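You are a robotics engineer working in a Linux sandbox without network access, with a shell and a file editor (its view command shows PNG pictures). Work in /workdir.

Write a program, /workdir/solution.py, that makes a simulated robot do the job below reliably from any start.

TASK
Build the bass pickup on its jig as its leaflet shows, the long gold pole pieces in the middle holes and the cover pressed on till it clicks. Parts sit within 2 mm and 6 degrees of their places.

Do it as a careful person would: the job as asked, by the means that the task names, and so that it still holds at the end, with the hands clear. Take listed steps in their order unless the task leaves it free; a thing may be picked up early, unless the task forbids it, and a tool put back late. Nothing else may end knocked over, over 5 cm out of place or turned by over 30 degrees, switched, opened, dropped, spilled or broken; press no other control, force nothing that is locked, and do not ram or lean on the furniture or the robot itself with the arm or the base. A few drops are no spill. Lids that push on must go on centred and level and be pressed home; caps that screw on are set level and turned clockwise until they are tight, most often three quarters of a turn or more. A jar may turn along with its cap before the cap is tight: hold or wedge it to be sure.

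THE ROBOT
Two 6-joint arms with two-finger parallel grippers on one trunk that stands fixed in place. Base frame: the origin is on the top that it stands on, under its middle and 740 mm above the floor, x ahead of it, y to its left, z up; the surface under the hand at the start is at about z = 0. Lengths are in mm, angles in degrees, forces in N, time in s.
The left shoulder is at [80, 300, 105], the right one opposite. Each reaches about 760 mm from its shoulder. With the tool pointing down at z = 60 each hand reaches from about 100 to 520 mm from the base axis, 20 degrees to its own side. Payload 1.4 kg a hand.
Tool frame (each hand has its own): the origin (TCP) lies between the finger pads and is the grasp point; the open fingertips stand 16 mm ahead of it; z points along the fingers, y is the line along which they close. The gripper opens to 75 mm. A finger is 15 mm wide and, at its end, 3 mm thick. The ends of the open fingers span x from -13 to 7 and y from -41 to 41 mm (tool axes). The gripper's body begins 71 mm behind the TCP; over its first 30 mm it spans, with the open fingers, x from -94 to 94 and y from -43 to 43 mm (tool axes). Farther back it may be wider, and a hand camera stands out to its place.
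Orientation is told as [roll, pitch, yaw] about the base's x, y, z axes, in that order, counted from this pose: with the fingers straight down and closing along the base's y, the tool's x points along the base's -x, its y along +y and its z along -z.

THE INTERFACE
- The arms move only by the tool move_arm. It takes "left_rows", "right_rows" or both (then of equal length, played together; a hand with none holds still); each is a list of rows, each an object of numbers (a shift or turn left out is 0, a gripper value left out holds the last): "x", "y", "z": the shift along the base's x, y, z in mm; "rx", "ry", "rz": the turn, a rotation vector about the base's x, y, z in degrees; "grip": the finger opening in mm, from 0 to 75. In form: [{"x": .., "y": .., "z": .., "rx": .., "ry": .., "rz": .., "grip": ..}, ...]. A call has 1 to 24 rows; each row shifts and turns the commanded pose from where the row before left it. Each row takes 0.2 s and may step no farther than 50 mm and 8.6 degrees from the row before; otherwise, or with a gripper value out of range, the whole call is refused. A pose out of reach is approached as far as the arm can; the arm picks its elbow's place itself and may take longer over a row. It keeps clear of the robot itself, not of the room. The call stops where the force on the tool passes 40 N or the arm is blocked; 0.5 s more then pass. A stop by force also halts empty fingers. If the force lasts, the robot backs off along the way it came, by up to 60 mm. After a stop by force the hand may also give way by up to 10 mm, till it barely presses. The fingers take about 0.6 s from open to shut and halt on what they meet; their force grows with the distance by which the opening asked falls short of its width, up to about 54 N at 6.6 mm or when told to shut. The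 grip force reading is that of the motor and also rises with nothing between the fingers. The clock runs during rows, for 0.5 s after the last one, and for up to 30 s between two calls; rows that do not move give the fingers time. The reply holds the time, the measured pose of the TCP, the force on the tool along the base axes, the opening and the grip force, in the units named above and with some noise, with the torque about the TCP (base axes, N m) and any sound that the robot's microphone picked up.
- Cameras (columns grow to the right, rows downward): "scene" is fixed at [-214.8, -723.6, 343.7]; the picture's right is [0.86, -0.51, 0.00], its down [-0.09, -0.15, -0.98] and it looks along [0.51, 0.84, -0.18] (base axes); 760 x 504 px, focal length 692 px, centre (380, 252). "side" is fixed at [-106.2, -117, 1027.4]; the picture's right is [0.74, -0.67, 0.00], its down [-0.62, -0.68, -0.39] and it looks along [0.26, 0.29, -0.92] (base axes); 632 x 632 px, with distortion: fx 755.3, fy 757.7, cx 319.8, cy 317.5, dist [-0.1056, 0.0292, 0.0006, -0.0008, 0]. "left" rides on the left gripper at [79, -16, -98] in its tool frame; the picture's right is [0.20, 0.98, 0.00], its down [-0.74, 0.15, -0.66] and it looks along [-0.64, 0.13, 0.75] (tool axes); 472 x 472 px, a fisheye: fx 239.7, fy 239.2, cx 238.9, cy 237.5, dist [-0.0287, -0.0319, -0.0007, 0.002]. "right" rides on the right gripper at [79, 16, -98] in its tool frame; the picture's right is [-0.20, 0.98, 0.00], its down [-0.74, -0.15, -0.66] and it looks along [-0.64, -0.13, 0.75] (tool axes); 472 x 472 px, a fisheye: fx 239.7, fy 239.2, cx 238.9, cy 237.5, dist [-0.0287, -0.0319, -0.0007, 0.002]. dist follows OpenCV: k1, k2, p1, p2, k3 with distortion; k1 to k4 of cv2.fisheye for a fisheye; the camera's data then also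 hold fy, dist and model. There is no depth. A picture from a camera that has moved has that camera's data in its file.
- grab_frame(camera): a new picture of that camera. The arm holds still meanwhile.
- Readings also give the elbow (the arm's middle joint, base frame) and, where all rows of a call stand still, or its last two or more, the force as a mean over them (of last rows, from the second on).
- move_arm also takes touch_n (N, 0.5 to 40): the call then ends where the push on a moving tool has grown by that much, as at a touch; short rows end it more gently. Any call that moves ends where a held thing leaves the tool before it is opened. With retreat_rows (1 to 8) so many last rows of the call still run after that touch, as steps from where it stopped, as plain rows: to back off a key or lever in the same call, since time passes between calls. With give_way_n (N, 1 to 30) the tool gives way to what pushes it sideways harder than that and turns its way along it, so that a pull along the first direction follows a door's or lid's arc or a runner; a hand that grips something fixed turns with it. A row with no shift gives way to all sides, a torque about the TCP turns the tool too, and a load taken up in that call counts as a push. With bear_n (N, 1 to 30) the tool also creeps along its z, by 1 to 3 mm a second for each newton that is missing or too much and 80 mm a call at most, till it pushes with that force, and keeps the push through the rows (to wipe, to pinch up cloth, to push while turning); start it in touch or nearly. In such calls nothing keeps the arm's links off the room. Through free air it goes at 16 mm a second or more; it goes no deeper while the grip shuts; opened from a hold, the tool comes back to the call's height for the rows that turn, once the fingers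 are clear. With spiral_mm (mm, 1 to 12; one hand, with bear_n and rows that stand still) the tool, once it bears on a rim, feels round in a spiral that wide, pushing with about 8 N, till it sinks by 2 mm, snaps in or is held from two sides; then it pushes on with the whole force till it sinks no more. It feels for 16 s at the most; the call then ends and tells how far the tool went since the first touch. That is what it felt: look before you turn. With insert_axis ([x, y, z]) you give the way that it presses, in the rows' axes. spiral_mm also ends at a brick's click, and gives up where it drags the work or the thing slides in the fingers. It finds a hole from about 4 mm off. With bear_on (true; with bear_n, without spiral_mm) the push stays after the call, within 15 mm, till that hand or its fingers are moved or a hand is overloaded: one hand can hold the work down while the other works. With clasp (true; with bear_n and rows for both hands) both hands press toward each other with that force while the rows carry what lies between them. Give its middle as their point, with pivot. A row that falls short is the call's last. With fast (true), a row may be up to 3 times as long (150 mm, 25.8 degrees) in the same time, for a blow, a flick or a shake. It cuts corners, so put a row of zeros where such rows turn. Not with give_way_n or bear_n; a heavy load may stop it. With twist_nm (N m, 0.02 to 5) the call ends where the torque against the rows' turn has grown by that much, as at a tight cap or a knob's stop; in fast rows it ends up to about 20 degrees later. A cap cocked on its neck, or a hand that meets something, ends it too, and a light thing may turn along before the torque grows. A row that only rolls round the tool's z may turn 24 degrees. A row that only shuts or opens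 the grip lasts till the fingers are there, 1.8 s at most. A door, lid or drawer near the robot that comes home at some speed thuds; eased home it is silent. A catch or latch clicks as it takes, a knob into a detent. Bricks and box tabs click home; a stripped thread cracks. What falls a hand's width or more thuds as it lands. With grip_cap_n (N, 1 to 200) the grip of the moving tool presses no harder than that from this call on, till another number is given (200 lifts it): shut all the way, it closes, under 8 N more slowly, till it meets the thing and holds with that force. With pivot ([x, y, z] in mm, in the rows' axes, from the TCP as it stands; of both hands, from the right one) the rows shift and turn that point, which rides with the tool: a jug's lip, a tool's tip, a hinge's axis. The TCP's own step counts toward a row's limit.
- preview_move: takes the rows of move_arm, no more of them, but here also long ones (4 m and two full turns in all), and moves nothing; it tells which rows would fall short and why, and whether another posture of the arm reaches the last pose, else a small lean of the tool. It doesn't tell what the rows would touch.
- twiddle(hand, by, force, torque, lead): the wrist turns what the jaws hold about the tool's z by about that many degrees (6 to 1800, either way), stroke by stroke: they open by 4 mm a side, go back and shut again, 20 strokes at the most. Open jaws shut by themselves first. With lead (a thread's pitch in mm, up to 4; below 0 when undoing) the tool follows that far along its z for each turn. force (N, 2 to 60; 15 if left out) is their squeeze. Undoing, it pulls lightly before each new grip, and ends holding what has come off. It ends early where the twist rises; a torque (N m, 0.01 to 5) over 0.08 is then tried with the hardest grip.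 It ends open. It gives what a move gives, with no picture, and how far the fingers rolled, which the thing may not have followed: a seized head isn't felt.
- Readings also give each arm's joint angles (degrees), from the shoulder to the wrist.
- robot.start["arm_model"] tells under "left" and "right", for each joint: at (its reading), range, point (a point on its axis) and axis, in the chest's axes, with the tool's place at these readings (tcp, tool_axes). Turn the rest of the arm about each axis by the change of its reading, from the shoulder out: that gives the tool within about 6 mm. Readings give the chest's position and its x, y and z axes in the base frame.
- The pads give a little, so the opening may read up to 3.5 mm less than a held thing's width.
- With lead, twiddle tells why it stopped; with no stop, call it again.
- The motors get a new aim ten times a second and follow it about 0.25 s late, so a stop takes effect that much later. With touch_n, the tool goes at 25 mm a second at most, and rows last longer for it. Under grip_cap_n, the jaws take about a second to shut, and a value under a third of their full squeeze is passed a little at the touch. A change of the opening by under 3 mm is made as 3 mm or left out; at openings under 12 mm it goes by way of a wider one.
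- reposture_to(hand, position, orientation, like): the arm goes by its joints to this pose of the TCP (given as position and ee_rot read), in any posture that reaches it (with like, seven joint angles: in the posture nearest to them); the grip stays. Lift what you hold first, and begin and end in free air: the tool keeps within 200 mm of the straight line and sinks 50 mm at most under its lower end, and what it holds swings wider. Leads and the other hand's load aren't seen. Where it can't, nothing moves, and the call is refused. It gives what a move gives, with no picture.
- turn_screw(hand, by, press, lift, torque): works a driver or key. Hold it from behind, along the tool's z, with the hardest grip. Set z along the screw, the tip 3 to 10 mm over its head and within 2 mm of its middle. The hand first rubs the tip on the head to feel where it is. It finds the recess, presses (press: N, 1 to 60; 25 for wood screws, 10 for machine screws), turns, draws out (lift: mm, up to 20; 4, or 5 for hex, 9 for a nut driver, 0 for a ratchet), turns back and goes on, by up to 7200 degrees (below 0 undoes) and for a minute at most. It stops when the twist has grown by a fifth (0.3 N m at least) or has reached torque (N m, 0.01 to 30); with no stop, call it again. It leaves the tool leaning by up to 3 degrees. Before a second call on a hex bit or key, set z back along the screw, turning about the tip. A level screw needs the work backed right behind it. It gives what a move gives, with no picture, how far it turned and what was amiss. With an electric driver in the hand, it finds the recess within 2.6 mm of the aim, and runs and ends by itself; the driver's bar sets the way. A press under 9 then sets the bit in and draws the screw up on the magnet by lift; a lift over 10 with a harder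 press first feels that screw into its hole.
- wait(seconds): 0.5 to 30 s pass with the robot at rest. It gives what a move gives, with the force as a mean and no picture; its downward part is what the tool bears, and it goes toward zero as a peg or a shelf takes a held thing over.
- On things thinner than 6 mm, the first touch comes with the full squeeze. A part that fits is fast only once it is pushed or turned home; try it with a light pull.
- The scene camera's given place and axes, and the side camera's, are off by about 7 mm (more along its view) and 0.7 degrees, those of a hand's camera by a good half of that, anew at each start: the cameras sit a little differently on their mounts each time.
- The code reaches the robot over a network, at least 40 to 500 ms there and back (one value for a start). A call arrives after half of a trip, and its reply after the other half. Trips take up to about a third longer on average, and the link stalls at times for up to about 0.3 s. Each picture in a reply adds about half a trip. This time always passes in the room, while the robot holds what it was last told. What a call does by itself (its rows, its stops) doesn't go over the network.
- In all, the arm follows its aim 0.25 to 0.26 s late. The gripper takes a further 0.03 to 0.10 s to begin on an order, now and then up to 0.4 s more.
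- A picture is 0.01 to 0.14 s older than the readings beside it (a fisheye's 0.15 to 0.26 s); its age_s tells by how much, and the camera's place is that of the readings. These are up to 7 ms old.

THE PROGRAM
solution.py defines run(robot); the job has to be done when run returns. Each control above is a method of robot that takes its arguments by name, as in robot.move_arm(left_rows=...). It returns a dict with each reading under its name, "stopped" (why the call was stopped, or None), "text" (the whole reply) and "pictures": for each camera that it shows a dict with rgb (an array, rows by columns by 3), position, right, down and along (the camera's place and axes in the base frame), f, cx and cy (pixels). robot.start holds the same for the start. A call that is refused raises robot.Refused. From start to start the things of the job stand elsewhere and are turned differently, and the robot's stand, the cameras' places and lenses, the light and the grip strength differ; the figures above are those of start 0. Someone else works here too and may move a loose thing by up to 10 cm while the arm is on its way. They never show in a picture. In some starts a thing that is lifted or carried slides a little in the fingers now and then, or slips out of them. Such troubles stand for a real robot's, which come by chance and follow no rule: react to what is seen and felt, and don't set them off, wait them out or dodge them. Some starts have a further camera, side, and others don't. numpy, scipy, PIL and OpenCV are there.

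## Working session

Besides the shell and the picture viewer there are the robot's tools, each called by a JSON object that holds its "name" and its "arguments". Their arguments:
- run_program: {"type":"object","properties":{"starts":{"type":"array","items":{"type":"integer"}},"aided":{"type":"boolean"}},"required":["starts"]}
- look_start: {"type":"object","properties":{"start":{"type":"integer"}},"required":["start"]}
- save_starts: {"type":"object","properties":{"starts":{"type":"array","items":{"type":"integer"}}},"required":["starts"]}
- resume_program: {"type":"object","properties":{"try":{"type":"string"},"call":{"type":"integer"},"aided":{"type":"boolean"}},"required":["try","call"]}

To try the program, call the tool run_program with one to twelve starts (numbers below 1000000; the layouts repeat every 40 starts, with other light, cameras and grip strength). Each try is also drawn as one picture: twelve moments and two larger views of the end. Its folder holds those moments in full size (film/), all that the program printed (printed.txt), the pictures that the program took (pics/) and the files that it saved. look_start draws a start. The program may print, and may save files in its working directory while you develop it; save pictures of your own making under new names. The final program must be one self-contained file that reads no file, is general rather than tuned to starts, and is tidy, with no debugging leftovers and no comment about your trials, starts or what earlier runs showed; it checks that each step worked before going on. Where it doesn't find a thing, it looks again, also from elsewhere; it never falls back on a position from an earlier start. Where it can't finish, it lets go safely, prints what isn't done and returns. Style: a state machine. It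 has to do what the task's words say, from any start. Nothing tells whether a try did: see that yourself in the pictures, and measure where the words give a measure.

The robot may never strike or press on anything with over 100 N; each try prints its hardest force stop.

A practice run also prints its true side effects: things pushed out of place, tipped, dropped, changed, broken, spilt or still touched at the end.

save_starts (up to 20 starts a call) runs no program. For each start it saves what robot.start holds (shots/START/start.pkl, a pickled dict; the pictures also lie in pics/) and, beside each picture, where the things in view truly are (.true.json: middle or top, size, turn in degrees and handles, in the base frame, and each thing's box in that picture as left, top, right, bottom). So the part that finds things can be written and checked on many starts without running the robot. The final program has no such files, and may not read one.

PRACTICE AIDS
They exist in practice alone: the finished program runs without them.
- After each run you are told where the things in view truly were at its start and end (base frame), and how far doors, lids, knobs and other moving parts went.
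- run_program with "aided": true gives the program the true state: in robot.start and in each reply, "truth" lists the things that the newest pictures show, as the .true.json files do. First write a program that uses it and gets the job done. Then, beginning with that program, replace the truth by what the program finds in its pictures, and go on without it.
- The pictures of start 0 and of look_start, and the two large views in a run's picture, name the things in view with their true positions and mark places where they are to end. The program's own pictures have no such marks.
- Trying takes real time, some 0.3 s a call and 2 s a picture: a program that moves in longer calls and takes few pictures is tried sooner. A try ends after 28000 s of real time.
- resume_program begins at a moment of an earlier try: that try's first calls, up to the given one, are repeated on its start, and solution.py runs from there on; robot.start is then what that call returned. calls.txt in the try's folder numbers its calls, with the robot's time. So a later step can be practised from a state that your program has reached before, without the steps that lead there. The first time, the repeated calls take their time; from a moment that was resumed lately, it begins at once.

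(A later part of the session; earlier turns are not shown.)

```bash
cd /workdir && wc -l src/*.py && cat build.py && cat src/a_geometry.py src/b_shapes.py
```

```text
   74 src/a_geometry.py
  191 src/b_shapes.py
  243 src/c_vision.py
   47 src/d_kinematics.py
   98 src/e_arm.py
  179 src/f_sight.py
   97 src/g_plan.py
  430 src/h_job.py
 1359 total
import glob,sys,re
src=''.join(open(f).read() for f in sorted(glob.glob('/workdir/src/*.py')))
if 'final' not in sys.argv:
    body=src[src.index('-- states\n'):]; body=body[:re.search(r'\n\S',body).start()]
    names=re.findall(r'\n    def (\w+)\(self\):',body)
    src+=f'\nSTATE_NAMES={names}\n'+open('/workdir/dev/debug.py').read()
    for a in sys.argv[1:]: src+='\n'+open(a).read()
compile(src,'solution.py','exec'); open('/workdir/solution.py','w').write(src); print(len(src.split('\n')),'lines')
"""Builds the bass pickup on its jig with the left arm and its hand camera.

Order of the leaflet: baseplate, cream coil (far side), black coil (near side), four short
silver poles (outer holes), four long gold poles (middle holes), cover pressed till it clicks.

The arm's readings are too coarse for these fits, so every fine move is steered by a picture
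that shows both the part and its goal. Lengths are in mm, angles in degrees, poses are 4 x 4.
"""
import itertools
import re
from collections import namedtuple
from functools import cached_property, lru_cache

import cv2
import numpy as np
from numpy.linalg import inv, norm
from scipy.spatial import ConvexHull
from scipy.spatial.transform import Rotation

# ------------------------------------------------------------------------------- geometry


def frame(position=(0, 0, 0), rotation=np.eye(3)):
    pose = np.eye(4)
    pose[:3, :3], pose[:3, 3] = rotation, position
    return pose


def shift(x=0, y=0, z=0):
    return frame((x, y, z))


def turn(axis, degrees):
    i, j = {'x': (1, 2), 'y': (2, 0), 'z': (0, 1)}[axis]
    c, s = np.cos(np.radians(degrees)), np.sin(np.radians(degrees))
    pose = np.eye(4)
    pose[i, i], pose[i, j], pose[j, i], pose[j, j] = c, -s, s, c
    return pose


def twist(v):
    """The pose for a shift v[:3] and a rotation vector v[3:]."""
    return frame(v[:3], cv2.Rodrigues(np.radians(np.array(v[3:], float)))[0])


def untwist(pose):
    return np.r_[pose[:3, 3], Rotation.from_matrix(pose[:3, :3]).as_rotvec(degrees=True)]


def apply(pose, points):
    return np.asarray(points, float) @ pose[:3, :3].T + pose[:3, 3]


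def unit(v):
    return v / (norm(v, axis=-1, keepdims=True) + 1e-12)


def tilt_of(pose):
    return np.degrees(np.arccos(np.clip(pose[2, 2], -1, 1)))


def yaw_of(pose):
    return np.degrees(np.arctan2(pose[1, 0], pose[0, 0]))


def levelled(pose):
    return shift(*pose[:3, 3]) @ turn('z', yaw_of(pose))


def nearest_half_turn(pose, like):
    """Of the two equal poses of a symmetric thing, the one that is turned as `like` is."""
    return pose if pose[:3, 0] @ like[:3, 0] >= 0 else pose @ turn('z', 180)


# --------------------------------------------------------------------------------- shapes


class Shape:
    """What a rigid thing shows to a camera, and the room it takes.

    edges: points with their tangents; solids: convex bodies as planes; posts: round bodies
    (foot, top, radius), whose outline depends on the eye; spots: (colour, points on a face).
    """

    def __init__(self, edges=np.zeros((0, 6)), solids=(), posts=(), spots=()):
        self.edges, self.solids = edges, list(solids)
        self.posts, self.spots = list(posts), list(spots)

    def __add__(self, other):
        return Shape(np.vstack([self.edges, other.edges]), self.solids + other.solids,
                     self.posts + other.posts, self.spots + other.spots)

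    def at(self, pose):
        return Shape(np.c_[apply(pose, self.edges[:, :3]), self.edges[:, 3:] @ pose[:3, :3].T],
                     [planes @ inv(pose) for planes in self.solids],
                     [(apply(pose, a), apply(pose, b), r) for a, b, r in self.posts],
                     [(colour, apply(pose, points)) for colour, points in self.spots])

    def outline(self, eye):
        found = [self.edges]
        for foot, top, radius in self.posts:
            if norm(eye - foot) < norm(eye - top):
                foot, top = top, foot
            side = unit(np.cross(top - foot, eye - top))
            near = unit(np.cross(side, top - foot))
            found += [line(foot + s * radius * side, top + s * radius * side, 2, 0.5) for s in (-1, 1)]
            a = np.radians(np.linspace(-70, 70, 3 + int(1.5 * radius)))[:, None]
            spoke, tangent = np.cos(a) * near + np.sin(a) * side, np.cos(a) * side - np.sin(a) * near
            found += [np.c_[foot + radius * spoke, tangent], np.c_[top - radius * spoke, tangent]]
        return np.vstack(found)


def total(shapes):
    return sum(shapes, Shape())


def line(a, b, step=3.5, margin=1.5):
    a, b = np.array(a, float), np.array(b, float)
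    length, tangent = norm(b - a), unit(b - a)
    along = np.linspace(margin, length - margin, max(2, round((length - 2 * margin) / step) + 1))
    return np.c_[a + along[:, None] * tangent, np.tile(tangent, (len(along), 1))]


def arc(x, y, z, radius, start=0, sweep=360):
    count = max(1, round(sweep / 360 * (6 + 1.7 * radius)))
    a = np.radians(start + sweep * (np.arange(count) + 0.5) / count)
    c, s = np.cos(a), np.sin(a)
    return np.c_[x + radius * c, y + radius * s, z + 0 * a, -s, c, 0 * a]


def hull(points):
    return np.unique(ConvexHull(points).equations.round(4), axis=0)


def rounded(length, width, corner):
    """The corners of a polygon that follows a rectangle with round corners."""
    a = np.radians([q * 90 + k for q in range(4) for k in (0, 30, 60, 90)])
    centres = np.repeat([(1, 1), (-1, 1), (-1, -1), (1, -1)], 4, 0) * [length / 2 - corner, width / 2 - corner]
    return centres + corner * np.c_[np.cos(a), np.sin(a)]


def prism(polygon, bottom, top):
    return hull([(x, y, z) for x, y in polygon for z in (bottom, top)])


def slab(length, width, bottom, top, corner=0.0, shows_foot=True):
    x, y, edges = length / 2 - corner, width / 2 - corner, []
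    for z in (bottom, top) if shows_foot else (top,):
        for s in (-1, 1):
            edges.append(line((-x, s * width / 2, z), (x, s * width / 2, z)))
            if y > 2:
                edges.append(line((s * length / 2, -y, z), (s * length / 2, y, z)))
        if corner > 0:
            edges += [arc(sx * x, sy * y, z, corner, 90 * q, 90)
                      for q, (sx, sy) in enumerate([(1, 1), (-1, 1), (-1, -1), (1, -1)])]
    return Shape(np.vstack(edges), [prism(rounded(length, width, corner), bottom, top)])


def rings(centres, z, radius):
    return Shape(np.vstack([arc(x, y, z, radius) for x, y in centres]))


def post(x, y, bottom, top, radius):
    return Shape(solids=[prism(rounded(2 * radius, 2 * radius, radius) + (x, y), bottom, top)],
                 posts=[(np.array([x, y, bottom], float), np.array([x, y, top], float), radius)])


def paint(colour, xs, ys, z):
    return Shape(spots=[(colour, np.array([(x, y, z) for x in xs for y in ys], float))])


def grid(xs, ys):
    return list(itertools.product(xs, ys))


HOLES = (-28.5, -9.5, 9.5, 28.5)
ROW, PIN = 12.0, 39.5
PLATE_THICKNESS, COIL_HEIGHT, COVER_HEIGHT, JIG_HEIGHT = 2.7, 16.0, 19.0, 28.1
POLE_RADIUS, POLE_CHAMFER, POLE_LENGTH = 4.75, 0.9, {'silver': 20.0, 'gold': 22.0}
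RACK_SLOTS, RACK_FLOOR = grid((-60, -20, 20, 60), (-21, 21)), 6.0


def plate_shape():
    body = slab(100, 54.2, 0, PLATE_THICKNESS, 4.3, shows_foot=False)
    ears = slab(124, 15.9, 0, PLATE_THICKNESS, 6.2, shows_foot=False)
    body.edges = body.edges[np.abs(body.edges[:, 1]) > 10]
    ears.edges = ears.edges[np.abs(ears.edges[:, 0]) > 52]
    return (body + ears + rings(grid((-56, 56), [0]), PLATE_THICKNESS, 2.4)
            + total(post(x, y, PLATE_THICKNESS, 11.9, 1.8) for x, y in grid((-PIN, PIN), (-ROW, ROW)))
            + paint('brass', range(-45, 46, 15), (-22, 0, 22), PLATE_THICKNESS))


def coil_shape(colour):
    return (slab(92, 23, 0, COIL_HEIGHT, 11.5, shows_foot=colour == 'black') + rings(grid(HOLES, [0]), COIL_HEIGHT, 4.9)
            + rings(grid((-PIN, PIN), [0]), COIL_HEIGHT, 2.1)
            + paint(colour, (-36, -19, 0, 19, 36), (-6, 6), COIL_HEIGHT))


def pole_shape(metal):
    top = POLE_LENGTH[metal]
    return post(0, 0, POLE_CHAMFER, top - POLE_CHAMFER, POLE_RADIUS) + rings([(0, 0)], top - 0.3, 4.3)


def rack_shape(metals):
    """The rack with the poles that `metals` names for its slots."""
    return (slab(155, 75, 0, 12) + paint('wood', range(-70, 71, 20), (-32, 0, 32), 12)
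            + total(pole_shape(metal).at(shift(x, y, RACK_FLOOR)) if metal else rings([(x, y)], 12, 5.2)
                    for (x, y), metal in zip(RACK_SLOTS, metals)))


JIG = (slab(159.2, 89, 0.2, 13.3) + slab(127.5, 37.5, 13.3, JIG_HEIGHT) + rings(grid((-70, 70), (-35, 35)), 15.8, 2.75)
       + paint('brown', range(-48, 49, 16), (-12, 12), JIG_HEIGHT) + paint('wood', range(-60, 61, 20), (-39, 39), 13.3))
COVER = (slab(98, 52.3, 0, COVER_HEIGHT, 3.2) + rings(grid(HOLES, (-ROW, ROW)), COVER_HEIGHT, 5.5)
         + paint('blue', (-42, -19, 0, 19, 42), (-21, 0, 21), COVER_HEIGHT))

Kind = namedtuple('Kind', 'shape colour size corner face')
KINDS = {
    'jig': Kind(JIG, 'brown', (128, 38), 0, JIG_HEIGHT),
    'baseplate': Kind(plate_shape(), 'brass', (106, 54), 10, 14),
    'cream coil': Kind(coil_shape('cream'), 'cream', (92, 23), 11.5, COIL_HEIGHT),
    'black coil': Kind(coil_shape('black'), 'black', (92, 23), 11.5, COIL_HEIGHT),
    'rack': Kind(rack_shape(()), 'wood', (155, 75), 0, 12),
    'cover': Kind(COVER, 'blue', (98, 52), 3.5, COVER_HEIGHT),
}

FINGER_TIP = 16.0
FINGER_CORNERS = np.array([(7.5, 0, 16), (7.5, 3, 16), (-4, 0, 16), (-4, 3, 16), (6, 26, -49), (9, 4, -62),
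                           (6, 26, -71), (-92, 4, -71), (-92, 8, -71)], float)
FINGER_OUTLINE = np.array([[(7.5, 1, 16), (7.5, 2, 16)], [(7.8, 3.25, 13), (7.5, 7.1, -8)],
                           [(7.3, 9.8, -16), (6.3, 22.4, -44)], [(5.3, 0.05, 16), (-1.7, 0.05, 16)],
                           [(-8.7, -0.15, 11), (-43.7, 2.35, -24)]])
PALM = hull(list(itertools.product((-94, 16), (-66, 66), (-64, -130))))


def both_fingers(points, opening):
    return [(points + (0, opening / 2, 0)) * (1, side, 1) for side in (-1, 1)]


@lru_cache(64)
def hand_solids(opening):
    return Shape(solids=[hull(corners) for corners in both_fingers(FINGER_CORNERS, opening)] + [PALM])


OPEN_FINGERS = Shape(np.vstack([line(a, b, min(3, norm(b - a) / 3), 0)
                                for finger in both_fingers(FINGER_OUTLINE, 75) for a, b in finger]))


def hidden(points, eye, solids, margin=0.0):
    """Which points have a solid, grown by `margin`, between them and the eye."""
    result = np.zeros(len(points), bool)
    rays = points - eye
    last = 1 - 0.5 / norm(rays, axis=1)
    for planes in solids:
        rate = rays @ planes[:, :3].T + 1e-9
        cross = -(planes[:, :3] @ eye + planes[:, 3] - margin) / rate
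        enter = np.where(rate < 0, cross, 0).max(1)
        result |= enter < np.minimum(np.where(rate > 0, cross, 1).min(1), last)
    return result


def depth_in(points, solids):
    """How deep each point lies in the nearest solid; negative outside."""
    return np.max([-(points @ p[:, :3].T + p[:, 3]).max(1) for p in solids], axis=0)
```

```bash
cd /workdir && cat src/h_job.py
```

```text
# -------------------------------------------------------------------------------- the job

SURVEY = [np.array([-heading, *posture, 90, 0], float) for heading, posture in (
    (-20, (-15, 105, 80)), (-60, (5, 90, 80)), (25, (5, 90, 80)), (-80, (-20, 110, 80)), (65, (-15, 105, 80)),
    (120, (-20, 110, 80)), (-20, (25, 62, 85)), (-150, (-20, 110, 80)))]
TRAVEL_HEIGHT = 80.0
SETBACKS = 9


class Job:
    """The state machine. Each state is a method that gives the next state."""

    def __init__(self, robot):
        self.arm = Arm(robot)
        self.sight = Sight(robot, self.arm)
        self.built = []          # poses of the fitted parts in the jig's frame
        self.metals = ()         # what stands in each slot of the rack
        self.slot = None         # the slot of the pole in work
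        self.plans = []          # the plans that this step has tried, the present one last
        self.taken_at = None     # the joints at which the part was taken
        self.held = None         # the part in the hand's frame, while it is held
        self.drop = None         # the way down from an aligned pose
        self.setbacks = 0
        self.trouble = None

    def run(self):
        state = self.calibrate
        while state:
            try:
                state = state()
            except Blocked as stop:
                state = None if state == self.give_up else self.retry(self.recover, f'the arm was stopped ({stop})')

    def retry(self, state, trouble):
        self.setbacks, self.trouble = self.setbacks + 1, trouble
        return state if self.setbacks <= SETBACKS else self.give_up

    # ------------------------------------------------------------------ what the job knows

    @property
    def step(self):
        return STEPS[len(self.built)]

    @property
    def part(self):
        return PARTS[self.step.part]

    @property
    def is_pole(self):
        return self.step.part.endswith('pole')

    @property
    def source(self):
        return 'rack' if self.is_pole else self.step.part

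    @property
    def loose(self):
        """The shapes of the things that are still to be fetched, by name."""
        names = {'rack' if step.part.endswith('pole') else step.part for step in STEPS[len(self.built):]}
        return {name: rack_shape(self.metals) if name == 'rack' else KINDS[name].shape for name in KINDS if name in names}

    @property
    def plan(self):
        return self.plans[-1]

    @property
    def in_source(self):
        return shift(*RACK_SLOTS[self.slot], RACK_FLOOR) if self.is_pole else np.eye(4)

    @property
    def seat(self):
        """This step's seat in the jig's frame."""
        return self.step.seat if self.step.base is None else self.built[self.step.base] @ self.step.seat

    def fitted(self, first=0):
        return total(PARTS[step.part].shape.at(pose) for step, pose in zip(STEPS[first:], self.built[first:]))

    def lose(self, pose):
        """Notes that the part has left the fingers at `pose`."""
        if self.is_pole:
            self.setbacks = SETBACKS
        else:
            self.sight.expect(self.step.part, pose)

    def ends(self, seat, pose):
        """Where the part's two ends stand from their places."""
        points = np.array([(side * self.part.length / 2, 0, 0) for side in (-1, 1)])
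        return apply(inv(nearest_half_turn(seat, pose)) @ pose, points) - points

    # ------------------------------------------------------------------------------ seeing

    def sight_jig(self, view, blockers=Shape()):
        """The jig's pose in a picture; also follows the part that takes the next one."""
        found = fit(view, JIG + self.fitted(), self.sight.where('jig'), (4, 4, 3, 1, 1, 1.5), blockers.solids)
        if found.support < 0.55:
            return None
        before, jig, base = view.hand, self.sight.note('jig', view, found), self.step.base
        if base is not None:
            blockers = blockers.at(view.hand @ inv(before)) + self.fitted(base + 1).at(jig)
            found = fit(view, PARTS[STEPS[base].part].shape, jig @ self.built[base],
                        (0.4, 0.4, 0.02, 0.02, 0.02, 0.4), blockers.solids)
            if found.support > 0.6 and found.seen > 0.35:
                self.built[base] = inv(jig) @ found.pose
        return jig

    def sight_source(self, view, spread):
        """The pose of the part where it lies or stands, or None if it isn't there."""
        found = fit(view, self.loose[self.source], self.sight.as_seen(self.source), spread)
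        return self.sight.note(self.source, view, found) @ self.in_source @ self.plan.source_turn if found.support > 0.5 else None

    def holds_part(self):
        return abs(self.arm.opening - self.part.width + 1.3) < 4

    def sight_held(self, view):
        """Follows the part in the fingers; tells whether the picture shows it."""
        if self.is_pole:
            found = fit(view, self.part.shape, view.hand @ self.held, (0.5, 0.1, 0.8, 0.1, 0.7, 0.01))
            if found.support > 0.5:
                self.held = inv(view.hand) @ found.pose
            return True
        found = max(fit(view, self.part.shape, view.hand @ self.held, (1, 0.6, 1, 1, 1.5, 0.7)),
                    fit(view, self.part.shape, view.hand @ centred(self.held), (5, 1, 4, 4, 6, 1.5)),
                    key=lambda sighting: sighting.support)
        if found.support > 0.45:
            self.held = inv(view.hand) @ found.pose
        return found.support > 0.45

    def sight_seat(self):
        """Looks at the held part and its seat; gives the seat's pose, or None."""
        view = self.sight.look()
        if not self.holds_part() or not self.sight_held(view):
            return None
        jig = self.sight_jig(view, self.part.shape.at(view.hand @ self.held))
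        return None if jig is None else jig @ self.seat @ self.plan.seat_turn

    def sight_placed(self, view, jig):
        """The pose of the part that was let go over its seat, or None if it isn't there."""
        seat = jig @ self.seat
        if self.is_pole:
            rise = pole_rise(view, apply(seat, (0, 0, self.part.top)))
            return None if rise is None else seat @ shift(z=rise if rise > 2.5 else 0)
        blockers = self.fitted(1).at(jig).solids if self.step.part == 'black coil' else ()
        found = max((fit(view, self.part.shape, seat @ shift(z=z), (0.7, 0.7, 2, 1.5, 1.5, 1), blockers) for z in (0, 5)),
                    key=lambda sighting: sighting.support - 0.02 * abs((inv(seat) @ sighting.pose)[2, 3]))
        return found.pose if found.support > 0.45 and np.abs(self.ends(seat, found.pose)[:, :2]).max() < 2 else None

    # ------------------------------------------------------------------------------- moves

    def joints_for(self, hand):
        return within_reach(hand, self.sight.joints_for)

    def change_for(self, way):
        """The change of the joints that shifts the hand."""
        return self.joints_for(shift(*way) @ self.sight.hand) - self.arm.joints

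    def rise(self, height, step=15):
        """Lifts the fingertips straight up to a height, if they are lower."""
        missing = height - apply(self.sight.hand, TIP_MIDDLE)[2]
        if missing > 7:
            self.arm.ascend(self.change_for((0, 0, missing)), step)

    def travel(self, joints, grip=None):
        self.rise(TRAVEL_HEIGHT)
        hand = self.sight.hand_at(joints)
        missing = TRAVEL_HEIGHT - apply(hand, TIP_MIDDLE)[2]
        above = self.joints_for(shift(z=missing) @ hand) if missing > 0 else joints
        self.arm.arrive(joints, self.arm.route(above) + [(above, 40)], grip)

    def push(self):
        """Bears down from a touch, till it clicks or the force is reached, and lets up again."""
        force, start, clicks = (32 if self.step.part == 'cover' else 12), self.arm.command, self.arm.clicks
        for _ in range(12):
            if self.arm.support > force or self.arm.clicks > clicks:
                break
            self.arm.descend(self.change_for((0, 0, -np.clip((force - self.arm.support) / 2, 2, 5))))
        self.arm.follow([(start, 6)])

    def look_at(self, pose, spin=0, height=90):
        self.travel(self.joints_for(viewpoint(pose[:3, 3], spin, height)), 75)
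        return self.sight.look()

    def survey(self, name):
        """Looks around till a thing has been seen."""
        for posture in SURVEY:
            if name in self.sight.seen:
                break
            self.travel(posture, 75)
            self.sight.scan(self.sight.look(), self.loose if self.built else {'jig': JIG, **self.loose})
        return name in self.sight.seen

    # ---------------------------------------------------------------------------- planning

    def obstacles(self):
        """The solids around the part's source and around its seat, and those that are roughly known."""
        built = (JIG + self.fitted()).at(self.sight.where('jig')).solids
        others = total(shape.at(self.sight.where(name)) for name, shape in self.loose.items()
                       if name != self.source and name in self.sight.seen)
        outline = apply(self.sight.where(self.source), np.c_[rounded(*KINDS[self.source].size, 0), np.zeros(16)])
        return built + others.solids, built, [MAST, PEDESTAL, leaflet_behind(outline[:, 0].max())]

    def drawback(self, pose, offset):
        """What speaks against a place along the part: its lever, and things where the fingers come down."""
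        landings = apply(pose, [(offset + x, y * (self.part.width / 2 + 7), 0) for x in (-7, 0, 7) for y in (-1, 1)])
        return abs(offset) / 8 + (0 if self.is_pole else 8 * (1 - self.sight.view.matches('table', landings).mean()))

    def options(self, source):
        """All plans for the part that lies at `source`, judged at both ends of the carry."""
        part, (near, built, far) = self.part, self.obstacles()
        seat = self.sight.where('jig') @ self.seat @ shift(z=self.step.release)
        turns = [turn('z', yaw) for yaw in range(0, 360, 15 if self.is_pole else 180)]

        def cost(hand, opening, solids):
            return (max(strain(self.sight.joints_for(shift(z=rise) @ hand)) for rise in (0, 25))
                    + crowding(hand_skin(hand, opening), solids, far))

        for offset, lean, roll in itertools.product(part.offsets, range(-20, 41, 5), part.rolls):
            grasp = hold(offset, part.tips, 0, lean, roll)
            seat_turns = turns[::6] if self.is_pole else turns
            placings = [cost(seat @ seat_turn @ grasp, part.width, built) for seat_turn in seat_turns]
            for source_turn in turns:
                pose = source @ source_turn
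                taking = over_low_edge(pose, part.width) @ grasp if self.step.part == 'baseplate' else grasp
                failures = sum(norm(untwist(inv(plan.source_turn @ plan.grasp) @ source_turn @ taking)) < 9
                               for plan in self.plans)
                yield Plan(cost(pose @ taking, part.width + 13, near) + min(placings) + self.drawback(pose, offset)
                           + abs(lean) / 10 + abs(roll) / 3 + 2 * failures,
                           max(0, 60 + depth_in(hand_skin(pose @ taking, 0), [PEDESTAL, MAST]).max()),
                           source_turn, taking, seat_turns[np.argmin(placings)])

    def choose_plan(self, source):
        """Takes the best plan that the robot finds clear of its own body; tells whether there is one."""
        options = [plan for plan in self.options(source) if plan.cost < 80]
        inward = shift(*4 * unit((ARM_BASE - source[:3, 3]) * (1, 1, 0)))
        for refusals in range(min(len(options), 90)):
            plan = options.pop(np.argmin([plan.cost + 0.04 * (1 + refusals) * plan.closeness for plan in options]))
            hand = inward @ source @ plan.source_turn @ plan.grasp
            above, down = (self.sight.joints_for(shift(z=rise) @ hand) for rise in (35, 0))
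            best = plan.cost, plan.grasp
            if self.arm.can_reach(above, down + self.arm.friction(down)):
                self.plans.append(plan)
                return True
        return False

    # ------------------------------------------------------------------------------ states

    def calibrate(self):
        """Learns how the camera sits on the hand."""
        self.arm.grip(75)
        for posture in SURVEY:
            if self.sight.calibrate_mount():
                return self.study_jig
            self.travel(posture)
        return self.retry(self.calibrate, 'the fingers were not made out in the picture')

    def study_jig(self):
        """Finds the jig and views it from three sides, which brings out the joints' offsets."""
        self.sight.scan(self.sight.look(), {'jig': JIG, **self.loose})
        if not self.survey('jig'):
            return self.retry(self.study_jig, 'the jig was not found')
        for spin in (-60, 0, 60):
            self.sight.scan(self.look_at(self.sight.where('jig'), spin), {'jig': JIG, **self.loose})
        return self.search

    def search(self):
        return self.inspect if self.survey(self.source) else self.retry(self.search, f'the {self.source} was not found')

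    def inspect(self):
        """Looks at the part from close above, where it was last seen."""
        for spin in (0, 70):
            view = self.look_at(self.sight.where(self.source), spin)
            found = self.sight.detect(view, self.source, self.loose[self.source])
            if found:
                pose = self.sight.note(self.source, view, found)
                if self.is_pole:
                    self.metals = self.metals or read_rack(view, pose)
                if self.metals or not self.is_pole:
                    self.sight.scan(view, {name: shape for name, shape in self.loose.items() if name != self.source})
                    return self.approach
        self.sight.forget(self.source)
        return self.retry(self.search, f'the {self.source} was not where it had been seen')

    def approach(self):
        """Steers the open fingers to just above their grasp."""
        if self.is_pole:
            self.slot = self.metals.index(self.step.part.split()[0])
        rise = self.part.top - self.part.tips + 7
        pose = self.sight.where(self.source) @ self.in_source
        if not self.choose_plan(pose):
            return self.retry(self.inspect, f'no grasp on the {self.step.part} was in reach')
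        hover = shift(z=rise) @ self.plan.grasp
        self.travel(self.joints_for(shift(z=12) @ pose @ self.plan.source_turn @ hover), self.part.width + 13)
        for attempt in range(6):
            pose = self.sight_source(self.sight.look(), (4, 4, 3, 1.5, 1.5, 2))
            if pose is None:
                break
            goal = pose @ hover
            error = untwist(inv(self.sight.hand) @ goal)
            if (np.abs(error) < np.array([1.5, 1.2, 2.5, 1.5, 2, 1.5]) * (1 + attempt / 8)).all():
                self.drop = -pose[:3, 2] * (apply(inv(pose), self.sight.hand[:3, 3])[2] - self.plan.grasp[2, 3])
                return self.take
            self.arm.arrive(self.sight.joints_for(goal))
        return self.retry(self.inspect, f'the fingers did not get over the {self.step.part}')

    def take(self):
        """Lowers the fingers, shuts them on the part and lifts it."""
        self.arm.descend(self.change_for(self.drop))
        self.arm.grip(0)
        if not self.holds_part():
            return self.retry(self.recover, f'the fingers missed the {self.step.part}')
        pose = self.sight_source(self.sight.look(), (1.5, 2, 1.5, 0.5, 0.5, 1))
        self.held = inv(self.plan.grasp) if pose is None else inv(self.sight.hand) @ pose
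        self.taken_at = self.arm.joints
        if self.is_pole:
            self.metals[self.slot] = None
            self.held = centred(self.held)
        self.arm.ascend(self.change_for((0, 0, 15)), 4)
        return self.align

    def align(self):
        """Steers the held part to just above its seat."""
        hover = shift(z=self.step.meets + 3)
        self.rise(TRAVEL_HEIGHT)
        if not self.holds_part() or not (self.is_pole or self.sight_held(self.sight.look())):
            return self.retry(self.recover, f'the {self.step.part} was not seen in the fingers')
        seat = self.sight.where('jig') @ self.seat @ self.plan.seat_turn
        self.travel(self.joints_for(shift(z=8) @ seat @ hover @ inv(self.held)))
        for attempt in range(9):
            seat = self.sight_seat()
            if seat is None:
                break
            pose = self.sight.hand @ self.held
            ends = self.ends(seat @ hover, pose)
            error = np.r_[ends.ravel(), tilt_of(inv(seat) @ pose)]
            if (norm(ends[:, :2], axis=1).max() < 0.5 + 0.1 * attempt and np.abs(ends[:, 2]).max() < 2
                    and error[-1] < 1.2 + 0.15 * attempt):
                self.drop = -seat[:3, 2] * (hover[2, 3] + ends[:, 2].mean() - (self.step.release or -2))
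                return self.insert
            self.arm.arrive(self.sight.joints_for(seat @ hover @ inv(self.held)))
        return self.retry(self.recover, f'the {self.step.part} did not get over its seat')

    def insert(self):
        """Lowers the part onto its seat."""
        self.arm.descend(self.change_for(self.drop), 2.5)
        seat = self.sight_seat()
        if seat is not None:
            error = self.ends(seat, self.sight.hand @ self.held).ravel()
            if error[2::3].max() < self.step.engaged:
                return self.release
        return self.retry(self.recover, f'the {self.step.part} did not go in')

    def release(self):
        if self.step.part == 'cover':
            self.push()
        self.arm.grip(self.part.width + 9)
        self.held = None
        return self.check

    def check(self):
        """Makes sure that the part is down on its seat."""
        self.rise(TRAVEL_HEIGHT - 5, 10)
        self.arm.grip(75)
        view = self.sight.look()
        jig = self.sight_jig(view, self.part.shape.at(self.sight.where('jig') @ self.seat))
        if jig is None:
            self.look_at(self.sight.where('jig'), 40 * (self.setbacks % 3 - 1))
            return self.retry(self.check, 'the jig was not made out')
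        seat = jig @ self.seat
        pose = self.sight_placed(view, jig)
        if pose is None:
            self.lose(seat)
            return self.retry(self.search, f'the {self.step.part} was not seen on its seat')
        error = self.ends(seat, pose).ravel()
        if error[2::3].max() > 3 or (not self.arm.clicks if self.step.part == 'cover' else error[2::3].max() > 1.6):
            self.drop = error[2::3]
            return self.retry(self.press, f'the {self.step.part} did not go down')
        self.built.append(self.seat @ twist(untwist(inv(seat) @ pose) * (1, 1, 0, 0, 0, 1)))
        self.setbacks, self.plans = 0, []
        if len(self.built) == len(STEPS):
            return self.finish
        return self.approach if self.is_pole and self.metals else self.search

    def press(self):
        """Presses the part home with the shut fingertips."""
        along = 0.3 * self.part.length * np.clip(np.diff(self.drop)[0] / 2, -1, 1)
        height = self.part.top + max(self.drop) + 8
        goals = [self.seat @ hold(along, height, yaw, 0) for yaw in range(0, 360, 180 if self.part.length else 90)]
        goal = max(goals, key=lambda goal: joint_room(self.sight.joints_for(self.sight.where('jig') @ goal)))
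        self.travel(self.joints_for(shift(z=10) @ self.sight.where('jig') @ goal), 0)
        for _ in range(4):
            jig = self.sight_jig(self.sight.look(), self.part.shape.at(self.sight.where('jig') @ self.seat))
            if jig is None:
                break
            if norm((jig @ goal - self.sight.hand)[:3, 3]) < 2:
                self.arm.descend(self.change_for((0, 0, -9 - max(self.drop))))
                self.push()
                break
            self.arm.arrive(self.sight.joints_for(jig @ goal))
        return self.check

    def recover(self):
        """Goes on after a setback: with the part if the fingers still hold it, else from a look for it."""
        if self.held is not None and self.holds_part():
            self.rise(TRAVEL_HEIGHT, 8)
            return self.align
        fallen, self.held = (None if self.held is None else self.sight.hand @ self.held), None
        self.arm.grip(self.part.width + 13)
        self.rise(TRAVEL_HEIGHT, 8)
        if fallen is None:
            return self.search if 'jig' in self.sight.seen else self.study_jig
        if norm((fallen - self.sight.where('jig') @ self.seat)[:2, 3]) < 10:
            return self.check
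        self.lose(fallen)
        return self.search

    def finish(self):
        self.rise(150)

    def give_up(self):
        """Says what isn't done, puts a held part back where it lay and lifts the hand clear."""
        print(f'Stopped because {self.trouble}.')
        print('Not done:', ', '.join(step.part for step in STEPS[len(self.built):]))
        if self.held is not None and self.holds_part():
            self.travel(self.joints_for(shift(z=12) @ self.sight.hand_at(self.taken_at)))
            self.arm.descend(self.change_for((0, 0, -12)))
            self.arm.grip(self.part.width + 13)
        self.rise(150)


def run(robot):
    Job(robot).run()
```

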